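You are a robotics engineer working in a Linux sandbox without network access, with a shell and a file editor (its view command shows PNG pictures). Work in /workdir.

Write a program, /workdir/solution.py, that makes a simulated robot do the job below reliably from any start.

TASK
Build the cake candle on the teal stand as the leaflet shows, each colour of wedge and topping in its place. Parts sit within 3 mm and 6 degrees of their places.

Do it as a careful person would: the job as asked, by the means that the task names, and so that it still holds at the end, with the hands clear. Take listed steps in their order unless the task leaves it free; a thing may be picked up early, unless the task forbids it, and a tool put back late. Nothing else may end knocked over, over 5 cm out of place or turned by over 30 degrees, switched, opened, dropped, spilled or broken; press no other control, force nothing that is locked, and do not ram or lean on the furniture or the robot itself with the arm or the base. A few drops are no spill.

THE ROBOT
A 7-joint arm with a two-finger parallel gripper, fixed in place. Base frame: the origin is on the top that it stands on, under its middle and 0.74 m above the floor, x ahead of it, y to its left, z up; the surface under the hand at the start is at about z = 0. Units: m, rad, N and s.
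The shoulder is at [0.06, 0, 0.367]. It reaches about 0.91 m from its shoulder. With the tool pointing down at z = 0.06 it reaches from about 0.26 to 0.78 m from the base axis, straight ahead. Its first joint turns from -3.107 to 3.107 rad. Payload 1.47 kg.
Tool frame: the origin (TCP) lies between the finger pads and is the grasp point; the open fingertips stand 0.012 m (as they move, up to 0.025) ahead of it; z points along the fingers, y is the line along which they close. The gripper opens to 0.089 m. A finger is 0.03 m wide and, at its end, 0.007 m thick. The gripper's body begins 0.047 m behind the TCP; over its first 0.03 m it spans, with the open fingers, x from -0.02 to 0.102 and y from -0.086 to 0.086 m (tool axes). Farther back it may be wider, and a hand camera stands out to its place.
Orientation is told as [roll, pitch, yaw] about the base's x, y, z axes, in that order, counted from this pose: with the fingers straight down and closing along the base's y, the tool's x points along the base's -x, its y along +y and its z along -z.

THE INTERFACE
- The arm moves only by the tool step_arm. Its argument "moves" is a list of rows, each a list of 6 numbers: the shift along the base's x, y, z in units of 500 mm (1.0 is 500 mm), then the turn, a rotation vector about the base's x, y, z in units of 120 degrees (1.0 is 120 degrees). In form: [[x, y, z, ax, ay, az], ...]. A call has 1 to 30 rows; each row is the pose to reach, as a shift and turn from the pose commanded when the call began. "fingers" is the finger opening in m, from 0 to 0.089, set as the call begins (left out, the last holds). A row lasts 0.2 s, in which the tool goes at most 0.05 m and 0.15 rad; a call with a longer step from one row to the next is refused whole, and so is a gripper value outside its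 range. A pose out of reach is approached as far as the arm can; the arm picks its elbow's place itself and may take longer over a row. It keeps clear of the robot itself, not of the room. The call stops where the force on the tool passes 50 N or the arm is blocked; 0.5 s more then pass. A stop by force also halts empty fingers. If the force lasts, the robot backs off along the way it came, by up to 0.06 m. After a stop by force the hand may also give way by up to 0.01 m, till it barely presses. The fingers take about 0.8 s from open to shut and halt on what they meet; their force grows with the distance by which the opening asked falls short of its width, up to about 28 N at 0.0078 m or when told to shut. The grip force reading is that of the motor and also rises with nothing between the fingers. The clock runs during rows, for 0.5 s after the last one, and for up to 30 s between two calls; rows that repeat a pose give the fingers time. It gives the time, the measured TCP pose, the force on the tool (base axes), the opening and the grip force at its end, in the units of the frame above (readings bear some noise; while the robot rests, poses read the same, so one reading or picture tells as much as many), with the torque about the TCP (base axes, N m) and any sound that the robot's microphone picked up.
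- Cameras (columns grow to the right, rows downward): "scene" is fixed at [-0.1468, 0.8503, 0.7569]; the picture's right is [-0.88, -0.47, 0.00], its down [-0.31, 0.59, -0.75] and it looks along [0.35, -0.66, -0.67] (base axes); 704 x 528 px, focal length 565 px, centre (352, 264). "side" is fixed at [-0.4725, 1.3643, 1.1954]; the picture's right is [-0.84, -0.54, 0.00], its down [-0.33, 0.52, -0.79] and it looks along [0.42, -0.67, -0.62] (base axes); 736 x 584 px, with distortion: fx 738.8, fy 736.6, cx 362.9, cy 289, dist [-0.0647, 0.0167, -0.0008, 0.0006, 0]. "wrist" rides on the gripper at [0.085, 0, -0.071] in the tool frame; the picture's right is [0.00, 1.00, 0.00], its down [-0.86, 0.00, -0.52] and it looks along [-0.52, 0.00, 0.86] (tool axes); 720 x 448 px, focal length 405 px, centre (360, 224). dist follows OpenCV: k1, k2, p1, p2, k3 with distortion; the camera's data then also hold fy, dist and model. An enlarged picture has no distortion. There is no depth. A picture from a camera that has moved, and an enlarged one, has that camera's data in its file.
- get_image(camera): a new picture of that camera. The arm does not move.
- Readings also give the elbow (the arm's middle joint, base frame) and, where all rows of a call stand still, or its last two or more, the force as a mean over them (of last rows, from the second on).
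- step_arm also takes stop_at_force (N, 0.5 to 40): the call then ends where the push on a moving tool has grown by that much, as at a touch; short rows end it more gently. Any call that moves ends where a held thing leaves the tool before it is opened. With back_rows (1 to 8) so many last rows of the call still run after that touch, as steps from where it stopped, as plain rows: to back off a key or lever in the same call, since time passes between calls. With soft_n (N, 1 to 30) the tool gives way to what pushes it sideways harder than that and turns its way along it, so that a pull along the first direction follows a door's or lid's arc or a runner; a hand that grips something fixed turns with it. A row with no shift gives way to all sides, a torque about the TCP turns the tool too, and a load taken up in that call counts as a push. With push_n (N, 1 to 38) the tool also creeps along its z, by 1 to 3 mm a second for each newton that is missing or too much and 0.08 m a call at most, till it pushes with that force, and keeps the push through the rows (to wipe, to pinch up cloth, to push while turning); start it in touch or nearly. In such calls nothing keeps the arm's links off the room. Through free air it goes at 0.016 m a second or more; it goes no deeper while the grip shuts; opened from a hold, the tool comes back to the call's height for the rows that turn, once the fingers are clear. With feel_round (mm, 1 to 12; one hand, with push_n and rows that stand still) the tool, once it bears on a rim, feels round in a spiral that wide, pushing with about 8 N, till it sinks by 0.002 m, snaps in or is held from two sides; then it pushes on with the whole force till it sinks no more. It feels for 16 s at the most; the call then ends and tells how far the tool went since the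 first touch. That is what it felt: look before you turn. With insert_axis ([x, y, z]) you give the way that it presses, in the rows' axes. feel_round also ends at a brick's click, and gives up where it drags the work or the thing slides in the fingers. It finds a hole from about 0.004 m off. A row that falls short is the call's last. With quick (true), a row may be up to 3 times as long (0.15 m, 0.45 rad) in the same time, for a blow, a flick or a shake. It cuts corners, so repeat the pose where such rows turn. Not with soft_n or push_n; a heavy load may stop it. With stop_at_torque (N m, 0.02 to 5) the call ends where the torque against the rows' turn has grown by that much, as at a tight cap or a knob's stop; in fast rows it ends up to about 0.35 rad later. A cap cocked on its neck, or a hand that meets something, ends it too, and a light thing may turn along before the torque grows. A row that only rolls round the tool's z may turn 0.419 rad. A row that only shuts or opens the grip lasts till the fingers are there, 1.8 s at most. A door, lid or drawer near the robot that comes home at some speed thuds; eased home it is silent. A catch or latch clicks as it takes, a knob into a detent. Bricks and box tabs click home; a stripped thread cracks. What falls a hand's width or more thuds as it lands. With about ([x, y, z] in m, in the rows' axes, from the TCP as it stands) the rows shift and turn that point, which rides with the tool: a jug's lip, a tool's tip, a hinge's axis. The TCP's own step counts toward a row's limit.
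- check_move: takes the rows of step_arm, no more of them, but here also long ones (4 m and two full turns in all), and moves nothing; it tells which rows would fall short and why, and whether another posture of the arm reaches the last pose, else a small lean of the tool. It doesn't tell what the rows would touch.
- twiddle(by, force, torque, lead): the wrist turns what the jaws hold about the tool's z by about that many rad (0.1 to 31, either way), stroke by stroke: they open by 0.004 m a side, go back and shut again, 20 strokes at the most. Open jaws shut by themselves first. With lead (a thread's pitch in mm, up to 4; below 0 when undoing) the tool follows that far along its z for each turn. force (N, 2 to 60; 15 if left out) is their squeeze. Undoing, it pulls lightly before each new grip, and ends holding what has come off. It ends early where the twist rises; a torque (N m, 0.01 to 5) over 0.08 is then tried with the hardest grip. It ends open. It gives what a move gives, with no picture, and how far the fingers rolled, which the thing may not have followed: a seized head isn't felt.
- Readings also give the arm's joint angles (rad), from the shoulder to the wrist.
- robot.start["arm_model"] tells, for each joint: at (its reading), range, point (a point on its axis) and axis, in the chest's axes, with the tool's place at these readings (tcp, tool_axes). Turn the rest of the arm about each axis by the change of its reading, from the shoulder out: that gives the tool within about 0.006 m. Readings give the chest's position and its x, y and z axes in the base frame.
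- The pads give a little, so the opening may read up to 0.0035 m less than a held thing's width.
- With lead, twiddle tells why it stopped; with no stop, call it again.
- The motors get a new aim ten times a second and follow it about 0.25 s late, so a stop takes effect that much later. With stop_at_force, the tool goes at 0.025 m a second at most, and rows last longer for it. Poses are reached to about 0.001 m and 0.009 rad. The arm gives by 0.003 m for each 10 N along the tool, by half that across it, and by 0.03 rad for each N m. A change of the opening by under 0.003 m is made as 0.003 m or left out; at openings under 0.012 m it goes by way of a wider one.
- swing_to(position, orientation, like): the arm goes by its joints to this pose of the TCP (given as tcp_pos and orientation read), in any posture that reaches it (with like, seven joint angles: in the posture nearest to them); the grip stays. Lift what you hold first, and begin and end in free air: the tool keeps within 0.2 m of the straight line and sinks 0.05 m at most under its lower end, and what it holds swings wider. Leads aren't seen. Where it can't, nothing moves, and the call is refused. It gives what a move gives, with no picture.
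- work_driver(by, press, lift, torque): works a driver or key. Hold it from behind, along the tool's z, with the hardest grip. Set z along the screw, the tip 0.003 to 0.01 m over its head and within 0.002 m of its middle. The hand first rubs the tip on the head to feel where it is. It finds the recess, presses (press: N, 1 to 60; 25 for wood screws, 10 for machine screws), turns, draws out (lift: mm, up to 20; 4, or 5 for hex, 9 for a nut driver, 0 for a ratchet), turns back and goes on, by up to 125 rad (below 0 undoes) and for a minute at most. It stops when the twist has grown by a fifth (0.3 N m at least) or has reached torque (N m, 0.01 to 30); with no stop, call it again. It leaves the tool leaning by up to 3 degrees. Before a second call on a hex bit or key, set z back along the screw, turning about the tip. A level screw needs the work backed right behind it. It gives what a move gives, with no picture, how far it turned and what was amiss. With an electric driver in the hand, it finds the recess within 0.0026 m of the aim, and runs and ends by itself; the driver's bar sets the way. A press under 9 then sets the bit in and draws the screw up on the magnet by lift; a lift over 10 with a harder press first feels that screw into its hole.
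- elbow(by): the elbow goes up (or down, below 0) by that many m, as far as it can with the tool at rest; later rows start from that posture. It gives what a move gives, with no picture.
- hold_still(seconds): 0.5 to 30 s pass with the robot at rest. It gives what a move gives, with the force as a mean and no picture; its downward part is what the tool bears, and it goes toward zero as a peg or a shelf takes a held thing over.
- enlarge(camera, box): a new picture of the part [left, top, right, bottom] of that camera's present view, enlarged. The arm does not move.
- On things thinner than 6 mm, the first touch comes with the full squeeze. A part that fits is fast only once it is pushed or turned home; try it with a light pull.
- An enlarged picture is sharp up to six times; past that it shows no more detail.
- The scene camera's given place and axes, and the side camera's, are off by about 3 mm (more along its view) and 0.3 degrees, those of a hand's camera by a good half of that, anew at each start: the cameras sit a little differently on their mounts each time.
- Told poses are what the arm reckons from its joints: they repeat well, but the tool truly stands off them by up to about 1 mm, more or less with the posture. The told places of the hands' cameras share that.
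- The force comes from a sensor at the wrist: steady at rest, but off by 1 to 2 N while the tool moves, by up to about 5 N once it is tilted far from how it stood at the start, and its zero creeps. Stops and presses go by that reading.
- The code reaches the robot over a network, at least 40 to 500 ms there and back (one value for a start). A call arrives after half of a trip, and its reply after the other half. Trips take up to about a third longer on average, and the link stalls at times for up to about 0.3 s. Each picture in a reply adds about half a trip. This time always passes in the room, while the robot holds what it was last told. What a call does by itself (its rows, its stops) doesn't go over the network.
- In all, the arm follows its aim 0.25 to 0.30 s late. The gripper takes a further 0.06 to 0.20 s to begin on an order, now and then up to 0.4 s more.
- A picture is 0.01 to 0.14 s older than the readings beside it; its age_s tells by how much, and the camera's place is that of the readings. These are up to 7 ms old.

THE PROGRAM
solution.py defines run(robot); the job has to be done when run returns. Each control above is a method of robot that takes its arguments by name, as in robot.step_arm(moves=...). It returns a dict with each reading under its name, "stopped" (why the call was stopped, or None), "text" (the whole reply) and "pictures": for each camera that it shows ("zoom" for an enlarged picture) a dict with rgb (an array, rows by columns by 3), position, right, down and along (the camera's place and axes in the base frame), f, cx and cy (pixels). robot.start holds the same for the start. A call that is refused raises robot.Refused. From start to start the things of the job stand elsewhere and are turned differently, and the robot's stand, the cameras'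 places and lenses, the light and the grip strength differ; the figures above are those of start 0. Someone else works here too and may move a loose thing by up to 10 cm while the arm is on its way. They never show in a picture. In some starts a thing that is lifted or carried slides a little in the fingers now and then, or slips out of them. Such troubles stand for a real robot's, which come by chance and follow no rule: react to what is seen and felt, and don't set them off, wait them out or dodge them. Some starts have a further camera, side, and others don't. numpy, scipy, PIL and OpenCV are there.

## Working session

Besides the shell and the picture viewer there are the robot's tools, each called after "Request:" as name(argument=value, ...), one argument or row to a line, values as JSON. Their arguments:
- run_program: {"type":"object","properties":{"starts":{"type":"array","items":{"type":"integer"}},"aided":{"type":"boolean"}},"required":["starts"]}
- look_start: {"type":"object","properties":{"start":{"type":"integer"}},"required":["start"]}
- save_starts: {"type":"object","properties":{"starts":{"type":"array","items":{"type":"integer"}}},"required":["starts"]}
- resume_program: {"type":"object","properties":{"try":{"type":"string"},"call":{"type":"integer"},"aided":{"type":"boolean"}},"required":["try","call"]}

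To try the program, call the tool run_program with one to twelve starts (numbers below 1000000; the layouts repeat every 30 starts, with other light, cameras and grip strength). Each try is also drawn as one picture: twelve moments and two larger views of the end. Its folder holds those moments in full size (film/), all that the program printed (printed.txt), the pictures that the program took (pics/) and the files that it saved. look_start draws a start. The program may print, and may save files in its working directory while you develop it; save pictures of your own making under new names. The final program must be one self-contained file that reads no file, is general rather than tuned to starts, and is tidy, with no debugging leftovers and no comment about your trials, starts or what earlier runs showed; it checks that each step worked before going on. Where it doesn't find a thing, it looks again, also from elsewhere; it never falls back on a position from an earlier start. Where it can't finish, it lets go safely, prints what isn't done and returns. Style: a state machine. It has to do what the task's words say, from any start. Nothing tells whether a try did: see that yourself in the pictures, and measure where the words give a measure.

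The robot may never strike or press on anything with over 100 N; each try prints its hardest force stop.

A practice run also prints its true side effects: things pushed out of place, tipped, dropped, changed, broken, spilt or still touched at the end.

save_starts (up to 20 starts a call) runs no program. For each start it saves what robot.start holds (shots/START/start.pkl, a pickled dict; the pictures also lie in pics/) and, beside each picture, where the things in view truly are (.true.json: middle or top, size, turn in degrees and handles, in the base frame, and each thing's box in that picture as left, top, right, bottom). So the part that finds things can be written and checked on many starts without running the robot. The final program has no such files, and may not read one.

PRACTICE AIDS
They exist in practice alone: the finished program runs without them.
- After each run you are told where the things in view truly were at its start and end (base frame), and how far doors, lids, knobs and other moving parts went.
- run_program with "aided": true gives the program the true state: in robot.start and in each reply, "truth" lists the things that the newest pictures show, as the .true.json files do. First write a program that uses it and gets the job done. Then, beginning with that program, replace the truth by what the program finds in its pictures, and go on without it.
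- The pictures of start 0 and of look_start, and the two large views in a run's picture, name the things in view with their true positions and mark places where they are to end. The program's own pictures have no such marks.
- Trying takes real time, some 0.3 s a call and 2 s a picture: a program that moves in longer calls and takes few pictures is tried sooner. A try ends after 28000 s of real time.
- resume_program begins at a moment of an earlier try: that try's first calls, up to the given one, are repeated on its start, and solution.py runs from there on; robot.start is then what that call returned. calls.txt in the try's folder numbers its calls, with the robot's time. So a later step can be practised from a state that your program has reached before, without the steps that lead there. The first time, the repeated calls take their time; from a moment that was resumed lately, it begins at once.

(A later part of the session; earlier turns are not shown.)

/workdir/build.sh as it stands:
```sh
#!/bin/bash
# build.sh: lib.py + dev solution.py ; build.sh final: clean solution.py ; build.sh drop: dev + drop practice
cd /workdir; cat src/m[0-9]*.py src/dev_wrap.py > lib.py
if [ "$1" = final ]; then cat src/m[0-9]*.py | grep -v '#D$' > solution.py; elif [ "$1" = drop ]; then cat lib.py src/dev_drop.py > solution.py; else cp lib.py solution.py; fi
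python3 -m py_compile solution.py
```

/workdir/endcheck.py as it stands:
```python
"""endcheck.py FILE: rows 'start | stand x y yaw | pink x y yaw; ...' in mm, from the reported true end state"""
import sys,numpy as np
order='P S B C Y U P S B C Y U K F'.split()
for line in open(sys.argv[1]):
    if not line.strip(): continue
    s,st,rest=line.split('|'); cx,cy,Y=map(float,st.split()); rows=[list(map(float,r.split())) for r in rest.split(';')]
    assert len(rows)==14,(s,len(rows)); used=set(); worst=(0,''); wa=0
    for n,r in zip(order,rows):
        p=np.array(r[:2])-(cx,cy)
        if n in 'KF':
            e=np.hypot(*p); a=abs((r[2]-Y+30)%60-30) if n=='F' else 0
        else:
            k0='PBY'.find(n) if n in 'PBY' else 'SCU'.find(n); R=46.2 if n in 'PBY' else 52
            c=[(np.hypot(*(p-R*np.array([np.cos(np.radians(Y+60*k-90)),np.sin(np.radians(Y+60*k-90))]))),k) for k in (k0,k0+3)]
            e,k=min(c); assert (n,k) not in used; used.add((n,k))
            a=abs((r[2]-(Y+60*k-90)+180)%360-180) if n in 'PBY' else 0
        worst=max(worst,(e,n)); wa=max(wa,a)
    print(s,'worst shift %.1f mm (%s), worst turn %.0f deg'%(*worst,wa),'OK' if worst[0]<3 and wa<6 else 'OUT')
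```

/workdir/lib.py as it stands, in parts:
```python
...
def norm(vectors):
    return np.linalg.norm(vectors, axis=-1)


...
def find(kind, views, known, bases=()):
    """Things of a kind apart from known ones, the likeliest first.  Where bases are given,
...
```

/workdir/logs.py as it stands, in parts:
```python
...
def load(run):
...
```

Request:
run_program(
  starts=[231,232,233,234,235,236,237,238,239],
)

```text
start 231: the program ran to its end; ended at 754 s after 337 calls; force stops 0; side effects: none; picture: runs/022_start231/film.png
truly, at the start (base frame, m): pink wax cake wedge middle [0.266, -0.132, 0.024], turned 98.0 degrees; wax strawberry middle [0.583, -0.245, 0.018], turned 82.0 degrees; brown wax cake wedge middle [0.536, -0.415, 0.024], turned 78.0 degrees; wax cream swirl middle [0.717, -0.287, 0.017], turned 30.0 degrees; yellow wax cake wedge middle [0.27, 0.003, 0.024], turned -42.0 degrees; wax blueberry middle [0.589, -0.081, 0.013], turned -34.0 degrees; pink wax cake wedge middle [0.451, -0.338, 0.024], turned 33.0 degrees; wax strawberry middle [0.74, -0.407, 0.018], turned -78.0 degrees; brown wax cake wedge middle [0.4, 0.014, 0.024], turned -122.0 degrees; wax cream swirl middle [0.64, -0.441, 0.017], turned -16.0 degrees; yellow wax cake wedge middle [0.648, -0.334, 0.024], turned 92.0 degrees; wax blueberry middle [0.722, -0.46, 0.013], turned 44.0 degrees; cream centre candle middle [0.281, 0.104, 0.045], turned -56.0 degrees; purple wax flower middle [0.314, -0.221, 0.007], turned 49.0 degrees; teal cake stand middle [0.488, -0.177, 0.018], turned -45.0 degrees; leaflet middle [0.691, 0.012, 0.133], turned -46.0 degrees
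truly, at the end (base frame, m): pink wax cake wedge middle [0.455, -0.21, 0.054], turned -135.0 degrees; wax strawberry middle [0.451, -0.214, 0.079], turned 173.0 degrees; brown wax cake wedge middle [0.501, -0.222, 0.054], turned -75.0 degrees; wax cream swirl middle [0.474, -0.126, 0.078], turned 166.0 degrees; yellow wax cake wedge middle [0.533, -0.188, 0.054], turned -15.0 degrees; wax blueberry middle [0.538, -0.19, 0.074], turned -64.0 degrees; pink wax cake wedge middle [0.52, -0.143, 0.054], turned 45.0 degrees; wax strawberry middle [0.525, -0.139, 0.079], turned 163.0 degrees; brown wax cake wedge middle [0.476, -0.132, 0.054], turned 105.0 degrees; wax cream swirl middle [0.502, -0.227, 0.078], turned -44.0 degrees; yellow wax cake wedge middle [0.443, -0.164, 0.054], turned 165.0 degrees; wax blueberry middle [0.438, -0.164, 0.074], turned 71.0 degrees; cream centre candle middle [0.488, -0.177, 0.075], turned 95.0 degrees; purple wax flower middle [0.489, -0.178, 0.105], turned -45.0 degrees; teal cake stand middle [0.488, -0.177, 0.018], turned -45.0 degrees; leaflet middle [0.691, 0.012, 0.133], turned -46.0 degrees
The cake is built.

start 232: the program ran to its end; ended at 731 s after 334 calls; force stops 0; side effects: none; picture: runs/022_start232/film.png
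truly, at the start (base frame, m): pink wax cake wedge middle [0.4, 0.702, 0.024], turned -35.0 degrees; wax strawberry middle [0.272, 0.282, 0.018], turned 76.0 degrees; brown wax cake wedge middle [0.11, 0.52, 0.024], turned 170.0 degrees; wax cream swirl middle [0.402, 0.515, 0.017], turned 57.0 degrees; yellow wax cake wedge middle [0.247, 0.7, 0.024], turned 25.0 degrees; wax blueberry middle [0.477, 0.097, 0.013], turned -105.0 degrees; pink wax cake wedge middle [0.56, 0.166, 0.024], turned 0.0 degrees; wax strawberry middle [0.302, 0.547, 0.018], turned 107.0 degrees; brown wax cake wedge middle [0.206, 0.568, 0.024], turned -115.0 degrees; wax cream swirl middle [0.344, 0.194, 0.017], turned 48.0 degrees; yellow wax cake wedge middle [0.297, 0.035, 0.024], turned 61.0 degrees; wax blueberry middle [0.229, 0.245, 0.013], turned -107.0 degrees; cream centre candle middle [0.137, 0.672, 0.045], turned -179.0 degrees; purple wax flower middle [0.142, 0.361, 0.007], turned 144.0 degrees; teal cake stand middle [0.27, 0.43, 0.018], turned -90.0 degrees; topping rack middle [0.41, 0.23, 0.009], turned -90.0 degrees
truly, at the end (base frame, m): pink wax cake wedge middle [0.224, 0.43, 0.054], turned 180.0 degrees; wax strawberry middle [0.322, 0.43, 0.079], turned 30.0 degrees; brown wax cake wedge middle [0.293, 0.47, 0.054], turned 60.0 degrees; wax cream swirl middle [0.245, 0.385, 0.078], turned -17.0 degrees; yellow wax cake wedge middle [0.294, 0.389, 0.054], turned -60.0 degrees; wax blueberry middle [0.244, 0.474, 0.074], turned 104.0 degrees; pink wax cake wedge middle [0.316, 0.43, 0.054], turned 1.0 degrees; wax strawberry middle [0.218, 0.43, 0.079], turned -149.0 degrees; brown wax cake wedge middle [0.248, 0.389, 0.054], turned -120.0 degrees; wax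 cream swirl middle [0.296, 0.475, 0.078], turned 135.0 degrees; yellow wax cake wedge middle [0.247, 0.469, 0.054], turned 120.0 degrees; wax blueberry middle [0.297, 0.385, 0.074], turned -153.0 degrees; cream centre candle middle [0.27, 0.429, 0.075], turned 62.0 degrees; purple wax flower middle [0.27, 0.429, 0.105], turned 150.0 degrees; teal cake stand middle [0.27, 0.43, 0.018], turned -90.0 degrees; topping rack middle [0.41, 0.23, 0.009], turned -90.0 degrees
The cake is built.

start 233: the program ran to its end; ended at 728 s after 353 calls; force stops 0; side effects: none; picture: runs/022_start233/film.png
truly, at the start (base frame, m): pink wax cake wedge middle [0.632, 0.309, 0.024], turned -108.0 degrees; wax strawberry middle [0.306, -0.253, 0.018], turned -69.0 degrees; brown wax cake wedge middle [0.326, 0.192, 0.024], turned 128.0 degrees; wax cream swirl middle [0.29, 0.072, 0.017], turned -73.0 degrees; yellow wax cake wedge middle [0.584, 0.026, 0.024], turned 140.0 degrees; wax blueberry middle [0.256, 0.126, 0.013], turned 13.0 degrees; pink wax cake wedge middle [0.327, 0.006, 0.024], turned -139.0 degrees; wax strawberry middle [0.299, -0.176, 0.018], turned -171.0 degrees; brown wax cake wedge middle [0.613, 0.179, 0.024], turned 57.0 degrees; wax cream swirl middle [0.35, -0.116, 0.017], turned -76.0 degrees; yellow wax cake wedge middle [0.411, -0.044, 0.024], turned -85.0 degrees; wax blueberry middle [0.592, -0.046, 0.013], turned 38.0 degrees; cream centre candle middle [0.373, 0.27, 0.045], turned 152.0 degrees; purple wax flower middle [0.224, -0.072, 0.007], turned 161.0 degrees
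truly, at the end (base frame, m): pink wax cake wedge middle [0.528, 0.081, 0.054], turned -45.0 degrees; wax strawberry middle [0.532, 0.076, 0.079], turned -83.0 degrees; brown wax cake wedge middle [0.451, 0.101, 0.054], turned -165.0 degrees; wax cream swirl middle [0.546, 0.126, 0.078], turned -162.0 degrees; yellow wax cake wedge middle [0.507, 0.158, 0.054], turned 75.0 degrees; wax blueberry middle [0.482, 0.063, 0.074], turned 15.0 degrees; pink wax cake wedge middle [0.463, 0.147, 0.054], turned 135.0 degrees; wax strawberry middle [0.459, 0.151, 0.079], turned 40.0 degrees; brown wax cake wedge middle [0.54, 0.125, 0.054], turned 15.0 degrees; wax cream swirl middle [0.446, 0.099, 0.078], turned -136.0 degrees; yellow wax cake wedge middle [0.484, 0.068, 0.054], turned -105.0 degrees; wax blueberry middle [0.509, 0.163, 0.074], turned -38.0 degrees; cream centre candle middle [0.495, 0.113, 0.075], turned 137.0 degrees; purple wax flower middle [0.494, 0.114, 0.105], turned -75.0 degrees; teal cake stand middle [0.495, 0.113, 0.018], turned -135.0 degrees; topping rack middle [0.453, -0.127, 0.009], turned -135.0 degrees
The cake is built.

start 234: the program ran to its end; ended at 716 s after 363 calls; force stops 0; side effects: none; picture: runs/022_start234/film.png
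truly, at the start (base frame, m): pink wax cake wedge middle [0.786, 0.186, 0.024], turned 20.0 degrees; wax strawberry middle [0.419, -0.09, 0.018], turned -94.0 degrees; brown wax cake wedge middle [0.357, 0.206, 0.024], turned -55.0 degrees; wax cream swirl middle [0.303, -0.24, 0.012], turned 171.0 degrees; yellow wax cake wedge middle [0.633, 0.32, 0.024], turned -138.0 degrees; wax blueberry middle [0.279, -0.051, 0.013], turned 38.0 degrees; pink wax cake wedge middle [0.313, 0.016, 0.024], turned -36.0 degrees; wax strawberry middle [0.455, -0.052, 0.012], turned 167.0 degrees; brown wax cake wedge middle [0.637, 0.062, 0.024], turned 87.0 degrees; wax cream swirl middle [0.51, -0.282, 0.017], turned -149.0 degrees; yellow wax cake wedge middle [0.209, -0.15, 0.024], turned -174.0 degrees; wax blueberry middle [0.443, -0.282, 0.013], turned -32.0 degrees; cream centre candle middle [0.595, 0.226, 0.045], turned -81.0 degrees; purple wax flower middle [0.361, -0.057, 0.007], turned -72.0 degrees; topping rack middle [0.422, -0.167, 0.009], turned -135.0 degrees; leaflet middle [0.69, -0.114, 0.133], turned -137.0 degrees
truly, at the end (base frame, m): pink wax cake wedge middle [0.427, 0.11, 0.054], turned 135.0 degrees; wax strawberry middle [0.497, 0.041, 0.079], turned 102.0 degrees; brown wax cake wedge middle [0.504, 0.09, 0.054], turned 15.0 degrees; wax cream swirl middle [0.41, 0.064, 0.078], turned -92.0 degrees; yellow wax cake wedge middle [0.472, 0.123, 0.054], turned 75.0 degrees; wax blueberry middle [0.473, 0.128, 0.074], turned 129.0 degrees; pink wax cake wedge middle [0.493, 0.046, 0.054], turned -45.0 degrees; wax strawberry middle [0.423, 0.114, 0.079], turned 102.0 degrees; brown wax cake wedge middle [0.415, 0.066, 0.054], turned -165.0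 degrees; wax cream swirl middle [0.51, 0.091, 0.078], turned -23.0 degrees; yellow wax cake wedge middle [0.448, 0.033, 0.054], turned -105.0 degrees; wax blueberry middle [0.446, 0.027, 0.074], turned 178.0 degrees; cream centre candle middle [0.46, 0.078, 0.075], turned -95.0 degrees; purple wax flower middle [0.46, 0.077, 0.105], turned 165.0 degrees; teal cake stand middle [0.46, 0.078, 0.018], turned -135.0 degrees; leaflet middle [0.69, -0.114, 0.133], turned -137.0 degrees
The cake is built.

start 235: the program ran to its end; ended at 936 s after 399 calls; force stops 0; side effects: none; picture: runs/022_start235/film.png
truly, at the start (base frame, m): pink wax cake wedge middle [0.086, 0.512, 0.024], turned 150.0 degrees; wax strawberry middle [0.433, -0.008, 0.018], turned 109.0 degrees; brown wax cake wedge middle [0.246, 0.112, 0.024], turned 23.0 degrees; wax cream swirl middle [0.233, 0.033, 0.017], turned -108.0 degrees; yellow wax cake wedge middle [0.201, 0.654, 0.024], turned -87.0 degrees; wax blueberry middle [0.346, 0.103, 0.013], turned -169.0 degrees; pink wax cake wedge middle [0.184, 0.204, 0.024], turned -68.0 degrees; wax strawberry middle [0.146, 0.372, 0.018], turned 174.0 degrees; brown wax cake wedge middle [0.217, 0.546, 0.024], turned -6.0 degrees; wax cream swirl middle [0.565, 0.138, 0.017], turned 104.0 degrees; yellow wax cake wedge middle [0.3, 0.224, 0.024], turned -48.0 degrees; wax blueberry middle [0.384, 0.452, 0.013], turned -86.0 degrees; cream centre candle middle [0.35, 0.703, 0.045], turned 31.0 degrees; purple wax flower middle [0.381, -0.045, 0.007], turned 178.0 degrees; teal cake stand middle [0.27, 0.38, 0.018], turned -90.0 degrees
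truly, at the end (base frame, m): pink wax cake wedge middle [0.224, 0.38, 0.054], turned -180.0 degrees; wax strawberry middle [0.322, 0.38, 0.079], turned 35.0 degrees; brown wax cake wedge middle [0.247, 0.34, 0.054], turned -121.0 degrees; wax cream swirl middle [0.296, 0.425, 0.078], turned 175.0 degrees; yellow wax cake wedge middle [0.293, 0.34, 0.054], turned -60.0 degrees; wax blueberry middle [0.297, 0.334, 0.074], turned -153.0 degrees; pink wax cake wedge middle [0.317, 0.38, 0.054], turned -1.0 degrees; wax strawberry middle [0.218, 0.38, 0.079], turned 52.0 degrees; brown wax cake wedge middle [0.294, 0.42, 0.054], turned 61.0 degrees; wax cream swirl middle [0.243, 0.335, 0.078], turned -119.0 degrees; yellow wax cake wedge middle [0.247, 0.42, 0.054], turned 120.0 degrees; wax blueberry middle [0.244, 0.425, 0.074], turned -72.0 degrees; cream centre candle middle [0.27, 0.379, 0.075], turned 46.0 degrees; purple wax flower middle [0.271, 0.38, 0.105], turned -32.0 degrees; teal cake stand middle [0.27, 0.38, 0.018], turned -90.0 degrees; leaflet middle [0.577, 0.393, 0.133], turned -90.0 degrees
The cake is built.

start 236: the program ran to its end; ended at 689 s after 360 calls; force stops 0; side effects: none; picture: runs/022_start236/film.png
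truly, at the start (base frame, m): pink wax cake wedge middle [0.316, 0.736, 0.024], turned -54.0 degrees; wax strawberry middle [0.503, 0.2, 0.018], turned 82.0 degrees; brown wax cake wedge middle [0.111, 0.578, 0.024], turned -57.0 degrees; wax cream swirl middle [0.354, 0.369, 0.017], turned 94.0 degrees; yellow wax cake wedge middle [0.209, 0.691, 0.024], turned -19.0 degrees; wax blueberry middle [0.13, 0.413, 0.013], turned 152.0 degrees; pink wax cake wedge middle [0.257, 0.31, 0.024], turned 20.0 degrees; wax strawberry middle [0.421, 0.523, 0.018], turned -3.0 degrees; brown wax cake wedge middle [0.338, 0.628, 0.024], turned 23.0 degrees; wax cream swirl middle [0.507, 0.106, 0.017], turned -121.0 degrees; yellow wax cake wedge middle [0.094, 0.332, 0.024], turned -69.0 degrees; wax blueberry middle [0.348, 0.299, 0.013], turned 53.0 degrees; cream centre candle middle [0.113, 0.721, 0.045], turned -74.0 degrees; purple wax flower middle [0.231, 0.088, 0.007], turned 171.0 degrees; teal cake stand middle [0.27, 0.48, 0.018], turned -90.0 degrees
truly, at the end (base frame, m): pink wax cake wedge middle [0.223, 0.481, 0.054], turned 180.0 degrees; wax strawberry middle [0.217, 0.48, 0.079], turned -112.0 degrees; brown wax cake wedge middle [0.247, 0.44, 0.054], turned -120.0 degrees; wax cream swirl middle [0.295, 0.523, 0.078], turned -118.0 degrees; yellow wax cake wedge middle [0.247, 0.521, 0.054], turned 120.0 degrees; wax blueberry middle [0.244, 0.526, 0.074], turned -44.0 degrees; pink wax cake wedge middle [0.316, 0.48, 0.054], turned 0.0 degrees; wax strawberry middle [0.323, 0.48, 0.079], turned 131.0 degrees; brown wax cake wedge middle [0.292, 0.519, 0.054], turned 60.0 degrees; wax cream swirl middle [0.244, 0.436, 0.078], turned 30.0 degrees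; yellow wax cake wedge middle [0.294, 0.44, 0.054], turned -60.0 degrees; wax blueberry middle [0.297, 0.434, 0.074], turned -66.0 degrees; cream centre candle middle [0.27, 0.48, 0.075], turned -134.0 degrees; purple wax flower middle [0.271, 0.48, 0.105], turned 150.0 degrees; teal cake stand middle [0.27, 0.48, 0.018], turned -90.0 degrees; topping rack middle [0.41, 0.28, 0.009], turned -90.0 degrees
The cake is built.

start 237: the program ran to its end; ended at 679 s after 330 calls; force stops 0; side effects: none; picture: runs/022_start237/film.png
truly, at the start (base frame, m): pink wax cake wedge middle [0.425, 0.349, 0.024], turned -114.0 degrees; wax strawberry middle [0.401, 0.213, 0.018], turned -173.0 degrees; brown wax cake wedge middle [0.354, 0.103, 0.024], turned 89.0 degrees; wax cream swirl middle [0.675, 0.193, 0.017], turned 170.0 degrees; yellow wax cake wedge middle [0.751, 0.232, 0.024], turned 163.0 degrees; wax blueberry middle [0.211, -0.171, 0.013], turned -33.0 degrees; pink wax cake wedge middle [0.253, 0.027, 0.024], turned -18.0 degrees; wax strawberry middle [0.476, 0.266, 0.018], turned -125.0 degrees; brown wax cake wedge middle [0.558, 0.348, 0.024], turned -41.0 degrees; wax cream swirl middle [0.272, -0.149, 0.017], turned 123.0 degrees; yellow wax cake wedge middle [0.462, 0.003, 0.024], turned 81.0 degrees; wax blueberry middle [0.688, 0.109, 0.013], turned 88.0 degrees; cream centre candle middle [0.372, 0.29, 0.045], turned 158.0 degrees; purple wax flower middle [0.364, -0.062, 0.007], turned -61.0 degrees
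truly, at the end (base frame, m): pink wax cake wedge middle [0.497, 0.182, 0.054], turned 136.0 degrees; wax strawberry middle [0.493, 0.186, 0.079], turned 158.0 degrees; brown wax cake wedge middle [0.485, 0.136, 0.054], turned -166.0 degrees; wax cream swirl middle [0.479, 0.135, 0.078], turned 126.0 degrees; yellow wax cake wedge middle [0.542, 0.193, 0.054], turned 75.0 degrees; wax blueberry middle [0.544, 0.198, 0.074], turned 99.0 degrees; pink wax cake wedge middle [0.563, 0.116, 0.054], turned -45.0 degrees; wax strawberry middle [0.568, 0.112, 0.079], turned -80.0 degrees; brown wax cake wedge middle [0.575, 0.161, 0.054], turned 15.0 degrees; wax cream swirl middle [0.581, 0.162, 0.078], turned 74.0 degrees; yellow wax cake wedge middle [0.519, 0.103, 0.054], turned -105.0 degrees; wax blueberry middle [0.518, 0.098, 0.074], turned 76.0 degrees; cream centre candle middle [0.531, 0.148, 0.075], turned 115.0 degrees; purple wax flower middle [0.531, 0.148, 0.105], turned -76.0 degrees; teal cake stand middle [0.53, 0.149, 0.018], turned -135.0 degrees; topping rack middle [0.488, -0.092, 0.009], turned -135.0 degrees
The pink wedge slipped out of the fingers.
The cake is built.

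start 238: the program ran to its end; ended at 792 s after 397 calls; force stops 0; side effects: none; picture: runs/022_start238/film.png
truly, at the start (base frame, m): pink wax cake wedge middle [0.402, 0.721, 0.024], turned 88.0 degrees; wax strawberry middle [0.43, 0.444, 0.018], turned -110.0 degrees; brown wax cake wedge middle [0.114, 0.451, 0.024], turned 81.0 degrees; wax cream swirl middle [0.371, 0.569, 0.017], turned -178.0 degrees; yellow wax cake wedge middle [0.243, 0.725, 0.024], turned 93.0 degrees; wax blueberry middle [0.194, 0.207, 0.013], turned -118.0 degrees; pink wax cake wedge middle [0.303, 0.104, 0.024], turned 50.0 degrees; wax strawberry middle [0.07, 0.389, 0.018], turned -144.0 degrees; brown wax cake wedge middle [0.034, 0.635, 0.024], turned -1.0 degrees; wax cream swirl middle [0.503, 0.162, 0.017], turned -43.0 degrees; yellow wax cake wedge middle [0.315, 0.277, 0.024], turned 116.0 degrees; wax blueberry middle [0.593, 0.17, 0.013], turned 9.0 degrees; cream centre candle middle [0.318, 0.577, 0.045], turned 6.0 degrees; purple wax flower middle [0.355, 0.023, 0.007], turned -38.0 degrees; leaflet middle [0.574, 0.413, 0.133], turned -90.0 degrees; topping rack middle [0.41, 0.23, 0.009], turned -90.0 degrees
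truly, at the end (base frame, m): pink wax cake wedge middle [0.224, 0.43, 0.054], turned -180.0 degrees; wax strawberry middle [0.322, 0.432, 0.079], turned -169.0 degrees; brown wax cake wedge middle [0.294, 0.47, 0.054], turned 60.0 degrees; wax cream swirl middle [0.245, 0.386, 0.078], turned -27.0 degrees; yellow wax cake wedge middle [0.246, 0.47, 0.054], turned 120.0 degrees; wax blueberry middle [0.244, 0.475, 0.074], turned -177.0 degrees; pink wax cake wedge middle [0.316, 0.431, 0.054], turned 0.0 degrees; wax strawberry middle [0.218, 0.429, 0.079], turned 21.0 degrees; brown wax cake wedge middle [0.247, 0.391, 0.054], turned -120.0 degrees; wax cream swirl middle [0.296, 0.476, 0.078], turned -58.0 degrees; yellow wax cake wedge middle [0.294, 0.39, 0.054], turned -60.0 degrees; wax blueberry middle [0.297, 0.386, 0.074], turned -157.0 degrees; cream centre candle middle [0.27, 0.431, 0.075], turned -84.0 degrees; purple wax flower middle [0.27, 0.43, 0.105], turned 30.0 degrees; teal cake stand middle [0.27, 0.43, 0.018], turned -90.0 degrees; topping rack middle [0.41, 0.23, 0.009], turned -90.0 degrees
The cake is built.

start 239: the program ran to its end; ended at 749 s after 330 calls; force stops 0; side effects: none; picture: runs/022_start239/film.png
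truly, at the start (base frame, m): pink wax cake wedge middle [0.657, 0.471, 0.024], turned 46.0 degrees; wax strawberry middle [0.545, 0.042, 0.018], turned 107.0 degrees; brown wax cake wedge middle [0.393, -0.005, 0.024], turned 153.0 degrees; wax cream swirl middle [0.624, 0.277, 0.017], turned 143.0 degrees; yellow wax cake wedge middle [0.593, 0.391, 0.024], turned 68.0 degrees; wax blueberry middle [0.3, -0.034, 0.013], turned 39.0 degrees; pink wax cake wedge middle [0.206, 0.001, 0.024], turned 177.0 degrees; wax strawberry middle [0.235, 0.134, 0.018], turned -39.0 degrees; brown wax cake wedge middle [0.6, 0.084, 0.024], turned -108.0 degrees; wax cream swirl middle [0.393, -0.194, 0.017], turned -21.0 degrees; yellow wax cake wedge middle [0.246, -0.117, 0.024], turned 80.0 degrees; wax blueberry middle [0.436, -0.243, 0.013], turned 83.0 degrees; cream centre candle middle [0.646, 0.187, 0.045], turned -40.0 degrees; purple wax flower middle [0.338, 0.065, 0.007], turned -124.0 degrees; teal cake stand middle [0.46, 0.148, 0.018], turned -135.0 degrees
truly, at the end (base frame, m): pink wax cake wedge middle [0.427, 0.181, 0.054], turned 135.0 degrees; wax strawberry middle [0.496, 0.113, 0.079], turned 63.0 degrees; brown wax cake wedge middle [0.415, 0.136, 0.054], turned -165.0 degrees; wax cream swirl middle [0.409, 0.135, 0.078], turned 37.0 degrees; yellow wax cake wedge middle [0.448, 0.104, 0.054], turned -105.0 degrees; wax blueberry middle [0.447, 0.097, 0.074], turned 175.0 degrees; pink wax cake wedge middle [0.492, 0.117, 0.054], turned -45.0 degrees; wax strawberry middle [0.423, 0.185, 0.079], turned 36.0 degrees; brown wax cake wedge middle [0.504, 0.161, 0.054], turned 14.0 degrees; wax cream swirl middle [0.51, 0.162, 0.078], turned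 97.0 degrees; yellow wax cake wedge middle [0.471, 0.193, 0.054], turned 75.0 degrees; wax blueberry middle [0.474, 0.198, 0.074], turned -67.0 degrees; cream centre candle middle [0.459, 0.148, 0.075], turned 5.0 degrees; purple wax flower middle [0.46, 0.147, 0.105], turned -135.0 degrees; teal cake stand middle [0.46, 0.148, 0.018], turned -135.0 degrees; topping rack middle [0.417, -0.092, 0.009], turned -135.0 degrees
The cake is built.
```

```bash
cd /workdir; cat > tmp/e022.txt <<'E'
231|488 -177 -45|455 -210 -135;451 -214;501 -222 -75;474 -126;533 -188 -15;538 -190;520 -143 45;525 -139;476 -132 105;502 -227;443 -164 165;438 -164;488 -177;489 -178 -45
232|270 430 -90|224 430 180;322 430;293 470 60;245 385;294 389 -60;244 474;316 430 1;218 430;248 389 -120;296 475;247 469 120;297 385;270 429;270 429 150
233|495 113 -135|528 81 -45;532 76;451 101 -165;546 126;507 158 75;482 63;463 147 135;459 151;540 125 15;446 99;484 68 -105;509 163;495 113;494 114 -75
234|460 78 -135|427 110 135;497 41;504 90 15;410 64;472 123 75;473 128;493 46 -45;423 114;415 66 -165;510 91;448 33 -105;446 27;460 78;460 77 165
235|270 380 -90|224 380 -180;322 380;247 340 -121;296 425;293 340 -60;297 334;317 380 -1;218 380;294 420 61;243 335;247 420 120;244 425;270 379;271 380 -32
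236|270 480 -90|223 481 180;217 480;247 440 -120;295 523;247 521 120;244 526;316 480 0;323 480;292 519 60;244 436;294 440 -60;297 434;270 480;271 480 150
237|530 149 -135|497 182 136;493 186;485 136 -166;479 135;542 193 75;544 198;563 116 -45;568 112;575 161 15;581 162;519 103 -105;518 98;531 148;531 148 -76
238|270 430 -90|224 430 -180;322 432;294 470 60;245 386;246 470 120;244 475;316 431 0;218 429;247 391 -120;296 476;294 390 -60;297 386;270 431;270 430 30
239|460 148 -135|427 181 135;496 113;415 136 -165;409 135;448 104 -105;447 97;492 117 -45;423 185;504 161 14;510 162;471 193 75;474 198;459 148;460 147 -135
E
python3 endcheck.py tmp/e022.txt
cat > tmp/dist.py <<'E'
import sys,numpy as np,collections
order='P S B C Y U P S B C Y U K F'.split(); E=collections.defaultdict(list)
for f in sys.argv[1:]:
  for line in open(f):
    s,st,rest=line.split('|'); cx,cy,Y=map(float,st.split()); rows=[list(map(float,r.split())) for r in rest.split(';')]
    for n,r in zip(order,rows):
        p=np.array(r[:2])-(cx,cy)
        if n in 'KF': E[n].append((*p,s)); continue
        k0='PBY'.find(n) if n in 'PBY' else 'SCU'.find(n); R=46.2 if n in 'PBY' else 52
        d=[(np.array([[np.cos(a),np.sin(a)],[-np.sin(a),np.cos(a)]])@p-(R,0)) for a in np.radians([Y+60*k-90 for k in (k0,k0+3)])]
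        E[n].append((*min(d,key=np.linalg.norm),s))
for n,v in E.items():
    a=np.array([x[:2] for x in v]); e=np.hypot(*a.T)
    print(n,'mean rad,tan',a.mean(0).round(2),'sd',a.std(0).round(2),'rms %.2f'%np.sqrt((e**2).mean()),'worst',[(v[k][2],a[k].round(1).tolist()) for k in np.argsort(-e)[:3]])
E
python3 tmp/dist.py tmp/e02[012].txt; cat score.py; ls runs/021_start228/pics | tail -5
```

```text
231 worst shift 1.5 mm (P), worst turn 0 deg OK
232 worst shift 1.5 mm (B), worst turn 1 deg OK
233 worst shift 1.5 mm (P), worst turn 0 deg OK
234 worst shift 1.0 mm (F), worst turn 0 deg OK
235 worst shift 1.4 mm (U), worst turn 2 deg OK
236 worst shift 2.3 mm (C), worst turn 0 deg OK
237 worst shift 1.7 mm (Y), worst turn 1 deg OK
238 worst shift 2.0 mm (S), worst turn 0 deg OK
239 worst shift 1.9 mm (S), worst turn 1 deg OK
P mean rad,tan [0.08 0.22] sd [0.69 0.62] rms 0.96 worst [('228', [1.9, 0.0]), ('223', [1.8, -0.0]), ('239', [-1.7, 0.7])]
S mean rad,tan [0.1  0.17] sd [0.87 0.69] rms 1.13 worst [('228', [3.2, 0.0]), ('223', [2.0, 1.0]), ('238', [0.0, 2.0])]
B mean rad,tan [-0.03  0.13] sd [0.69 0.61] rms 0.93 worst [('222', [0.9, 1.9]), ('218', [-1.6, 0.5]), ('216', [-1.4, 0.4])]
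C mean rad,tan [-0.18  0.22] sd [0.96 0.74] rms 1.24 worst [('222', [0.4, 2.5]), ('230', [-2.3, 0.1]), ('236', [-2.3, -0.2])]
Y mean rad,tan [0.09 0.19] sd [0.63 0.54] rms 0.86 worst [('237', [1.1, 1.3]), ('211', [-1.4, -0.4]), ('219', [1.3, 0.3])]
U mean rad,tan [0.08 0.23] sd [0.76 0.6 ] rms 1.00 worst [('214', [1.6, 0.9]), ('219', [1.6, 0.9]), ('237', [0.4, 1.6])]
K mean rad,tan [ 0.13 -0.1 ] sd [0.5 0.7] rms 0.88 worst [('237', [1.0, -1.0]), ('229', [1.0, 1.0]), ('210', [0.0, -1.0])]
F mean rad,tan [ 0.2  -0.37] sd [0.75 0.95] rms 1.28 worst [('210', [1.0, -2.0]), ('214', [-1.0, -2.0]), ('226', [1.0, -2.0])]
"""score.py RUNPREFIX: end state of aided runs against the leaflet + trace summary"""
import sys,glob,pickle,re,collections,numpy as np
def wrap(a,p): return (a+p/2)%p-p/2
def score(T):
    st=[t for t in T if 'stand' in t['name']]
    if not st: return 'no stand in truth'
    st=st[0]; c=np.array(st['centre'][:2]); bad=[]; worst=0; wa=0
    want=[]
    for k,(col,top,z) in enumerate(2*[('pink','strawberry',.079),('brown','swirl',.078),('yellow','blueberry',.074)]):
        a=np.radians(st['yaw']+60*k-90); h=np.array([np.cos(a),np.sin(a)])
        want+=[(col+' wax',np.r_[c+.0462*h,.054],np.degrees(a),360),(top,np.r_[c+.052*h,z],0,0)]
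    want+=[('centre candle',np.r_[c,.075],0,0),('flower',np.r_[c,.105],st['yaw'],60)]
    for n,p,yaw,per in want:
        C=[t for t in T if n in t['name']]
        if not C: bad.append(n+' unseen'); continue
        t=min(C,key=lambda t:np.linalg.norm(t['centre']-p)); d=np.linalg.norm(t['centre']-p)*1e3
        a=max(abs(wrap(t['yaw']-yaw,per)) if per else 0,t['tilt'])
        if d>3 or a>6: bad.append('%s %.1fmm %.0fdeg'%(n,d,a))
        else: worst=max(worst,d); wa=max(wa,a)
    return ('OK' if not bad else 'BAD '+'; '.join(bad))+' (worst %.1fmm %.0fdeg)'%(worst,wa)
if __name__=='__main__':
  for pre in sys.argv[1:]:
    for r in sorted(glob.glob(f'runs/{pre}*')):
        try: L=pickle.load(open(r+'/log.pkl','rb'))
        except Exception as e: print(r,e); continue
        T=[]
        for e in L[-2:]:
            for t in (e[2].get('truth') or []) if isinstance(e[2],dict) else []:
                if t not in T: T.append(t)
        tr=open(r+'/trace.txt').read(); c=collections.Counter(re.findall(r'-- (\w+)',tr))
        clock=[e[2]['clock'] for e in L if isinstance(e[2],dict) and 'clock' in e[2]][-1]
        print(r[5:],'L%d'%(int(r.split('start')[1])%30),score(T) if T else '-','|',' '.join(f'{k[:5].lower()}{c[k]}' for k in ('ALIGN','INSPECT','SEARCH','APPROACH','GRIP','CARRY','RELEASE') ),'stop%d ref%d'%(tr.count('STOPPED'),tr.count('REFUSED')),'TB'*('Traceback' in tr),'%ds'%clock,tr.split('\n')[-2].split()[2] if 'Traceback' not in tr else '')
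559_wrist.png
561_wrist.json
561_wrist.png
563_wrist.json
563_wrist.png
```

View /workdir/runs/021_start228/film.png

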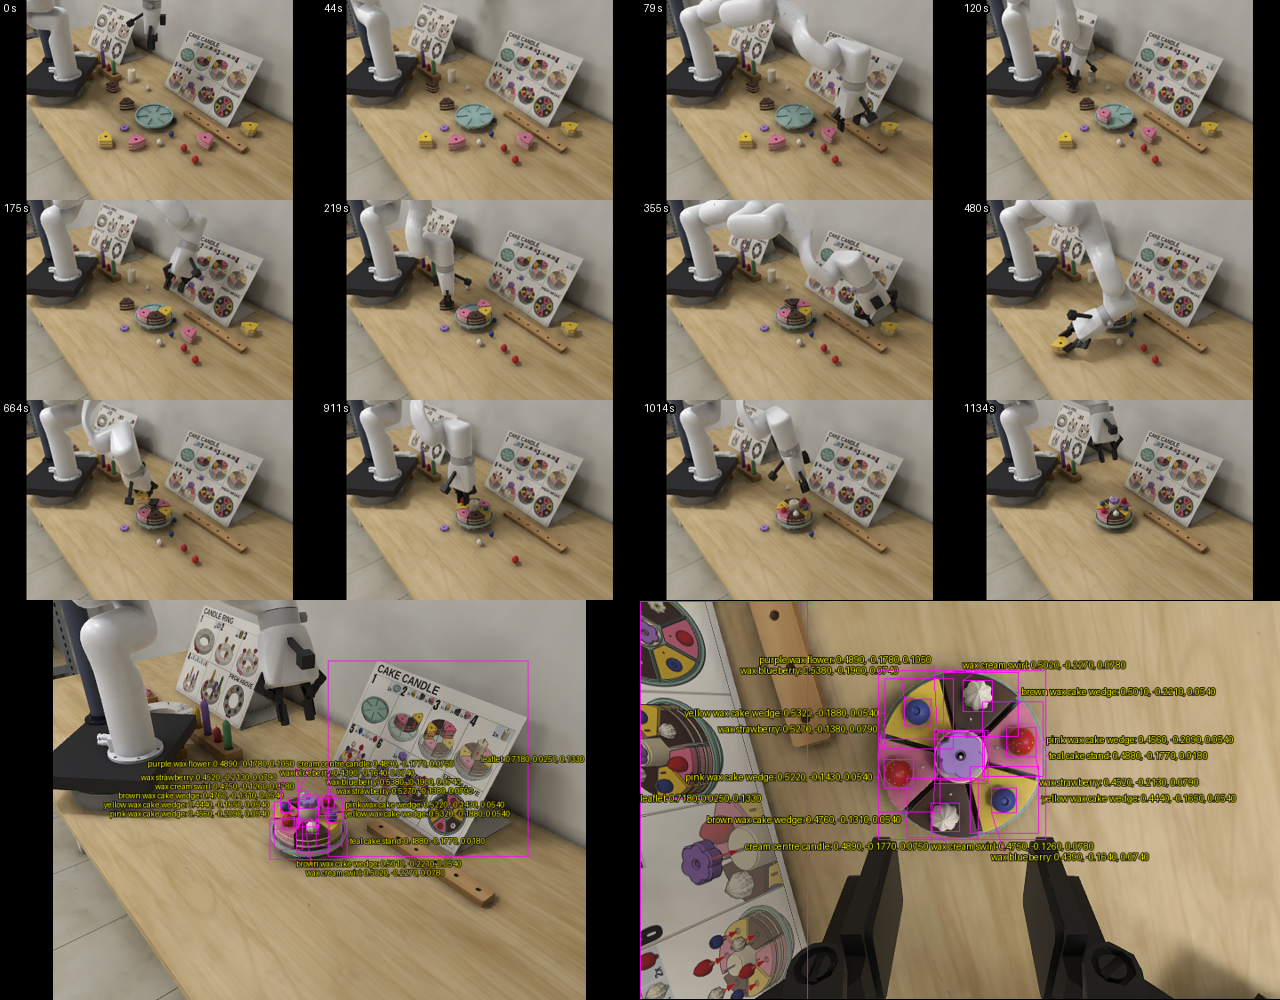

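```bash
cd /workdir; cat > tmp/drift.py <<'E'
"""true (radial, tangential) error of every seated part over time, from aided logs"""
import sys,glob,pickle,re,numpy as np,collections
def series(run):
    L=pickle.load(open(run+'/log.pkl','rb')); S=collections.defaultdict(list); st=None
    for n,e in enumerate(L):
        if not isinstance(e[2],dict) or not e[2].get('pictures'): continue
        T=e[2].get('truth') or []
        st=next((t for t in T if 'stand' in t['name']),st)
        if not st: continue
        c=np.array(st['centre'][:2]); want=[]
        for k,(col,top,z) in enumerate(2*[('pink','strawberry',.079),('brown','swirl',.078),('yellow','blueberry',.074)]):
            a=np.radians(st['yaw']+60*k-90); h=np.array([np.cos(a),np.sin(a)])
            want+=[('w%d'%k,col+' wax',np.r_[c+.0462*h,.054],a),('t%d'%k,top,np.r_[c+.052*h,z],a)]
        want+=[('K','centre candle',np.r_[c,.075],0),('F','flower',np.r_[c,.105],0)]
        for key,nm,p,a in want:
            for t in T:
                d=np.array(t['centre'])-p
                if nm in t['name'] and np.linalg.norm(d)<.006:
                    S[key].append((n,np.array([[np.cos(a),np.sin(a)],[-np.sin(a),np.cos(a)]])@d[:2]*1e3,t['tilt']))
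    return S
if __name__=='__main__':
  A=collections.defaultdict(list)
  for pre in sys.argv[1:]:
    for run in sorted(glob.glob(f'runs/{pre}*')):
        S=series(run); out=[]
        for key,v in sorted(S.items()):
            first,last=v[0][1],v[-1][1]; A[key[0]+'first'].append(first); A[key[0]+'last'].append(last); A[key[0]+'move'].append(last-first)
            if key[0]=='t': A['peg'+str(int(key[1])%3)].append(last-S['w'+key[1]][-1][1])
            if key=='F': A['wick'].append(last-S['K'][-1][1])
            steps=[(b[0],(b[1]-a[1]).round(1).tolist()) for a,b in zip(v,v[1:]) if np.linalg.norm(b[1]-a[1])>.35]
            if steps or np.linalg.norm(last)>1.5: out.append('%s@%d %s%s'%(key,v[0][0],first.round(1).tolist(),' moved %s -> %s'%(steps,last.round(1).tolist()) if steps else ''))
        print(run[5:],' | '.join(out))
  for k,v in sorted(A.items()):
    v=np.array(v); e=np.hypot(*v.T); print(k,len(v),'mean',v.mean(0).round(2),'sd',v.std(0).round(2),'p90 %.2f max %.2f'%(np.percentile(e,90),e.max()))
E
python3 tmp/drift.py 019 018
```

```text
019_start150 F@351 [2.0, -1.0] | w4@146 [0.8, 0.6] moved [(310, [-0.9, -0.5])] -> [-0.1, 0.1]
019_start151 F@462 [2.0, 0.0] | K@159 [3.0, -1.0] moved [(180, [-1.0, 1.0])] -> [2.0, 0.0] | t1@272 [-1.9, 1.2] moved [(421, [1.4, -0.4])] -> [-0.5, 0.8] | t4@379 [2.2, 0.1] | w1@59 [-0.1, 0.1] moved [(272, [-1.4, 0.4]), (414, [0.9, 0.5])] -> [-0.6, 0.9] | w2@78 [0.4, 0.8] moved [(152, [1.4, 0.4]), (292, [-0.9, 0.5])] -> [0.9, 1.7] | w3@96 [0.8, 0.0] moved [(152, [1.0, 0.0]), (351, [-1.0, 1.0])] -> [0.8, 1.0] | w4@113 [0.4, -0.8] moved [(379, [0.9, 0.5])] -> [1.3, -0.3]
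019_start152 t4@311 [1.7, 1.0] | w0@43 [-0.2, 0.0] moved [(130, [-0.0, -1.0])] -> [-0.2, -1.0] | w2@80 [-0.1, -0.1] moved [(130, [-0.9, 0.5])] -> [-0.9, 0.4] | w4@117 [1.3, -0.3] moved [(137, [-1.4, 0.4]), (311, [1.7, 1.0])] -> [1.7, 1.1]
019_start154 F@390 [1.0, 1.0] moved [(410, [-1.0, -1.0])] -> [0.0, 0.0] | t1@284 [1.1, 1.3] | w0@63 [0.5, 0.0] moved [(263, [-0.7, 0.7])] -> [-0.2, 0.7] | w5@223 [0.4, 0.1] moved [(370, [-0.3, 1.0])] -> [0.1, 1.0]
019_start155 w0@47 [0.5, -1.4] moved [(227, [-0.7, 0.7])] -> [-0.2, -0.7] | w4@138 [0.6, 0.9] moved [(156, [1.0, -0.3]), (373, [-1.0, 0.3])] -> [0.6, 0.9]
019_start156 t0@209 [2.0, -1.0] | w0@44 [-1.2, 0.0] moved [(158, [1.0, -0.0]), (209, [1.0, -0.0])] -> [0.8, -0.0] | w1@67 [-0.1, 0.1] moved [(294, [-0.5, 0.9])] -> [-0.6, 0.9] | w2@85 [0.4, 0.8] moved [(185, [-0.5, -0.9])] -> [-0.1, -0.1]
019_start157 F@426 [3.0, -2.0] moved [(446, [0.0, 1.0]), (466, [-1.0, 0.0])] -> [2.0, -1.0] | K@219 [1.0, -1.0] moved [(426, [0.0, -1.0])] -> [1.0, -2.0] | t5@409 [1.1, -1.3] | w0@48 [-0.2, -0.7] moved [(305, [-0.7, 0.7])] -> [-0.9, 0.0] | w1@83 [-1.6, 0.5] moved [(99, [1.7, -1.5]), (114, [1.0, -0.3]), (272, [-1.0, 0.3])] -> [0.1, -1.0] | w2@132 [-0.9, 0.8] moved [(327, [1.2, -0.7])] -> [0.4, 0.1] | w4@183 [1.3, -0.3] moved [(370, [0.3, 1.0])] -> [1.6, 0.7] | w5@202 [0.4, 0.1] moved [(409, [0.3, -1.0])] -> [0.6, -0.9]
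019_start159 t0@175 [-1.1, 1.4] | t2@237 [-1.3, 0.1] moved [(343, [0.3, -1.0])] -> [-1.0, -0.8] | t3@263 [-2.5, -0.0] moved [(284, [1.4, 0.0])] -> [-1.1, -0.0] | t5@323 [0.4, 1.6] | w0@46 [0.5, 0.0] moved [(175, [-0.7, 0.7])] -> [-0.2, 0.7] | w3@100 [-0.2, 0.7] moved [(256, [-1.4, -1.4])] -> [-1.7, -0.7] | w4@117 [-0.3, 1.2] moved [(302, [-0.3, -1.0])] -> [-0.6, 0.2] | w5@134 [1.1, 1.3]
019_start160 t2@292 [-0.3, 0.4] moved [(341, [-1.0, -0.3])] -> [-1.3, 0.1] | w0@54 [-0.9, 0.0] moved [(320, [0.7, -0.7])] -> [-0.2, -0.7] | w1@82 [0.6, 0.9] moved [(362, [0.4, -2.2])] -> [1.1, -1.3] | w4@175 [0.4, -0.1] moved [(406, [-1.0, 0.3])] -> [-0.6, 0.2]
019_start161 w0@42 [-0.2, 0.7] moved [(223, [0.7, -0.7])] -> [0.5, 0.0] | w1@62 [0.1, -1.0] moved [(247, [-0.7, 1.2])] -> [-0.6, 0.2] | w4@148 [0.4, -0.1] moved [(314, [-0.3, -1.0])] -> [0.1, -1.0] | w5@184 [-0.9, 0.8] moved [(334, [0.3, -1.0])] -> [-0.6, -0.2]
019_start163 w1@61 [0.8, 0.6] moved [(191, [-0.9, -0.5])] -> [-0.1, 0.1] | w3@97 [0.8, 1.0] moved [(241, [0.0, -1.0])] -> [0.8, 0.0] | w4@116 [1.3, -0.3] moved [(263, [-1.9, 1.2])] -> [-0.6, 0.9]
019_start166 F@420 [1.0, -2.0] | K@156 [0.0, -1.0] moved [(176, [1.0, 2.0]), (196, [0.0, -1.0])] -> [1.0, 0.0]
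018_start42 F@427 [2.0, -1.0] moved [(447, [-2.0, 1.0])] -> [0.0, 0.0] | K@247 [0.0, 1.0] moved [(427, [1.0, -1.0])] -> [1.0, 0.0] | t0@273 [0.3, -1.4] moved [(388, [-1.4, 1.4])] -> [-1.1, 0.0] | t1@293 [-1.6, -1.1] | t2@319 [-1.0, -0.8] moved [(427, [-0.3, 1.0])] -> [-1.3, 0.1] | w1@77 [0.4, -0.1] moved [(293, [-1.2, -0.7])] -> [-0.9, -0.8]
018_start63 w1@103 [-0.3, 1.2] moved [(185, [-0.3, -1.0])] -> [-0.6, 0.2] | w2@134 [-0.3, -1.2] moved [(386, [1.0, 0.3])] -> [0.6, -0.9] | w4@169 [0.4, -0.1] moved [(426, [-1.0, 0.3])] -> [-0.6, 0.2]
018_start74 F@508 [-1.0, -2.0] moved [(532, [1.0, 1.0])] -> [0.0, -1.0] | K@299 [-1.0, 0.0] moved [(508, [0.0, -1.0])] -> [-1.0, -1.0] | w0@85 [-0.2, -0.0] moved [(156, [0.0, -1.0]), (370, [-1.0, 1.0])] -> [-1.2, -0.0] | w1@103 [0.8, 0.6] moved [(399, [-1.4, 0.4])] -> [-0.6, 0.9] | w2@124 [1.3, 0.3] moved [(422, [-0.9, 0.5])] -> [0.4, 0.8] | w3@141 [0.8, 1.0] moved [(446, [0.0, -1.0])] -> [0.8, 0.0] | w4@185 [0.8, 0.6] moved [(220, [0.9, 0.5]), (468, [-0.9, -0.5])] -> [0.8, 0.6]
018_start79 w0@44 [-0.2, 0.7] moved [(185, [1.4, -0.0])] -> [1.2, 0.7] | w2@96 [0.1, 1.0] moved [(387, [0.3, -1.0])] -> [0.4, 0.1] | w4@167 [1.6, 0.7] moved [(413, [-1.0, 0.3])] -> [0.6, 0.9]
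018_start85 t2@488 [2.2, -0.1] | t4@533 [1.7, 1.0] | w0@45 [0.8, -0.0] moved [(63, [-1.0, 0.0]), (435, [1.0, -0.0])] -> [0.8, -0.0] | w1@84 [0.8, 0.6] moved [(104, [-0.4, -1.4])] -> [0.4, -0.8] | w2@123 [-1.4, -0.4] moved [(222, [2.6, -1.5]), (248, [-1.2, 1.9]), (488, [1.4, 0.4])] -> [1.3, 0.3] | w3@266 [-0.2, 0.0] moved [(286, [1.0, 0.0]), (313, [0.0, 1.0]), (511, [0.0, -1.0])] -> [0.8, 0.0] | w4@336 [0.3, 1.4] moved [(375, [-0.9, -0.5]), (533, [1.4, -0.4])] -> [0.8, 0.6]
018_start98 F@416 [2.0, 1.0] moved [(436, [-3.0, -1.0])] -> [-1.0, 0.0] | t0@289 [1.7, 1.4] | t1@315 [1.1, 1.3] | t3@355 [-1.8, -0.7] | w1@62 [0.4, -0.1] moved [(195, [0.3, 1.0])] -> [0.6, 0.9] | w3@124 [-0.2, 0.7] moved [(195, [0.7, -0.7]), (355, [-1.4, -0.0])] -> [-0.9, -0.0] | w4@142 [0.6, 0.9] moved [(375, [-0.3, -1.0])] -> [0.4, -0.1]
Ffirst 18 mean [ 0.83 -0.33] sd [1.07 1.  ] p90 2.24 max 3.61
Flast 18 mean [ 0.5  -0.28] sd [0.9  0.73] p90 2.24 max 2.24
Fmove 18 mean [-0.33  0.06] sd [0.88 0.52] p90 1.66 max 3.16
Kfirst 18 mean [ 0.28 -0.22] sd [0.93 0.63] p90 1.41 max 3.16
Klast 18 mean [ 0.33 -0.28] sd [0.82 0.65] p90 1.59 max 2.24
Kmove 18 mean [ 0.06 -0.06] sd [0.4  0.52] p90 1.41 max 1.41
peg0 36 mean [-0.02  0.05] sd [0.62 0.59] p90 1.24 max 1.56
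peg1 36 mean [-0.07 -0.05] sd [0.6  0.54] p90 1.03 max 1.50
peg2 36 mean [-0.09 -0.02] sd [0.62 0.54] p90 1.10 max 1.68
tfirst 108 mean [0.03 0.07] sd [0.88 0.73] p90 1.74 max 2.50
tlast 108 mean [0.03 0.07] sd [0.85 0.71] p90 1.72 max 2.24
tmove 108 mean [0.   0.01] sd [0.25 0.19] p90 0.00 max 2.00
wfirst 108 mean [0.13 0.13] sd [0.64 0.62] p90 1.35 max 1.72
wick 18 mean [0.17 0.  ] sd [0.69 0.75] p90 1.41 max 2.00
wlast 108 mean [0.09 0.08] sd [0.67 0.64] p90 1.35 max 1.99
wmove 108 mean [-0.04 -0.05] sd [0.63 0.6 ] p90 1.41 max 2.83
```

```bash
cd /workdir; cat > tmp/repics.py <<'E'
"""replay the final program's pictures of an unaided try: list their camera places"""
import sys,glob,json,numpy as np
fs=sorted(glob.glob(f'runs/{sys.argv[1]}/pics/*_wrist.json'))
print(len(fs)); print(json.load(open(fs[-1])))
print([ (f.split('/')[-1][:3], np.round(np.array(json.load(open(f))['position'])*1e3).astype(int).tolist()) for f in fs[-45:]])
E
python3 tmp/repics.py 021_start228; ./build.sh
```

```text
106
{'position': [0.4885, -0.1784, 0.3813], 'right': [-0.8612, -0.5083, -0.003], 'down': [-0.5049, 0.8546, 0.1215], 'along': [-0.0592, 0.1062, -0.9926], 'f': 405.2, 'cx': 360.0, 'cy': 224.0, 'age_s': 0.039}
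[('333', [380, -490, 137]), ('342', [417, -273, 164]), ('349', [341, -165, 233]), ('352', [310, 68, 210]), ('361', [513, -95, 236]), ('368', [490, -72, 246]), ('371', [648, -49, 116]), ('375', [648, -300, 117]), ('378', [700, -247, 116]), ('383', [574, -28, 116]), ('386', [736, -170, 121]), ('395', [463, -471, 136]), ('401', [461, -472, 138]), ('404', [481, -256, 116]), ('408', [336, -511, 116]), ('411', [512, -408, 151]), ('420', [539, -250, 241]), ('427', [632, -242, 261]), ('430', [514, -406, 157]), ('434', [597, -263, 174]), ('441', [410, -287, 214]), ('449', [401, -304, 267]), ('453', [528, -466, 127]), ('456', [546, -403, 173]), ('463', [505, -313, 215]), ('471', [504, -332, 266]), ('474', [659, -489, 178]), ('477', [717, -457, 174]), ('485', [467, -200, 215]), ('492', [618, -89, 266]), ('495', [424, -198, 218]), ('499', [552, 66, 155]), ('502', [504, 23, 173]), ('509', [455, -44, 213]), ('516', [424, -36, 265]), ('519', [507, -167, 152]), ('522', [567, -186, 174]), ('531', [522, -187, 215]), ('538', [349, -216, 262]), ('541', [320, -307, 164]), ('549', [513, -260, 243]), ('556', [437, -268, 288]), ('559', [425, -290, 256]), ('561', [556, -64, 257]), ('563', [488, -178, 381])]
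```

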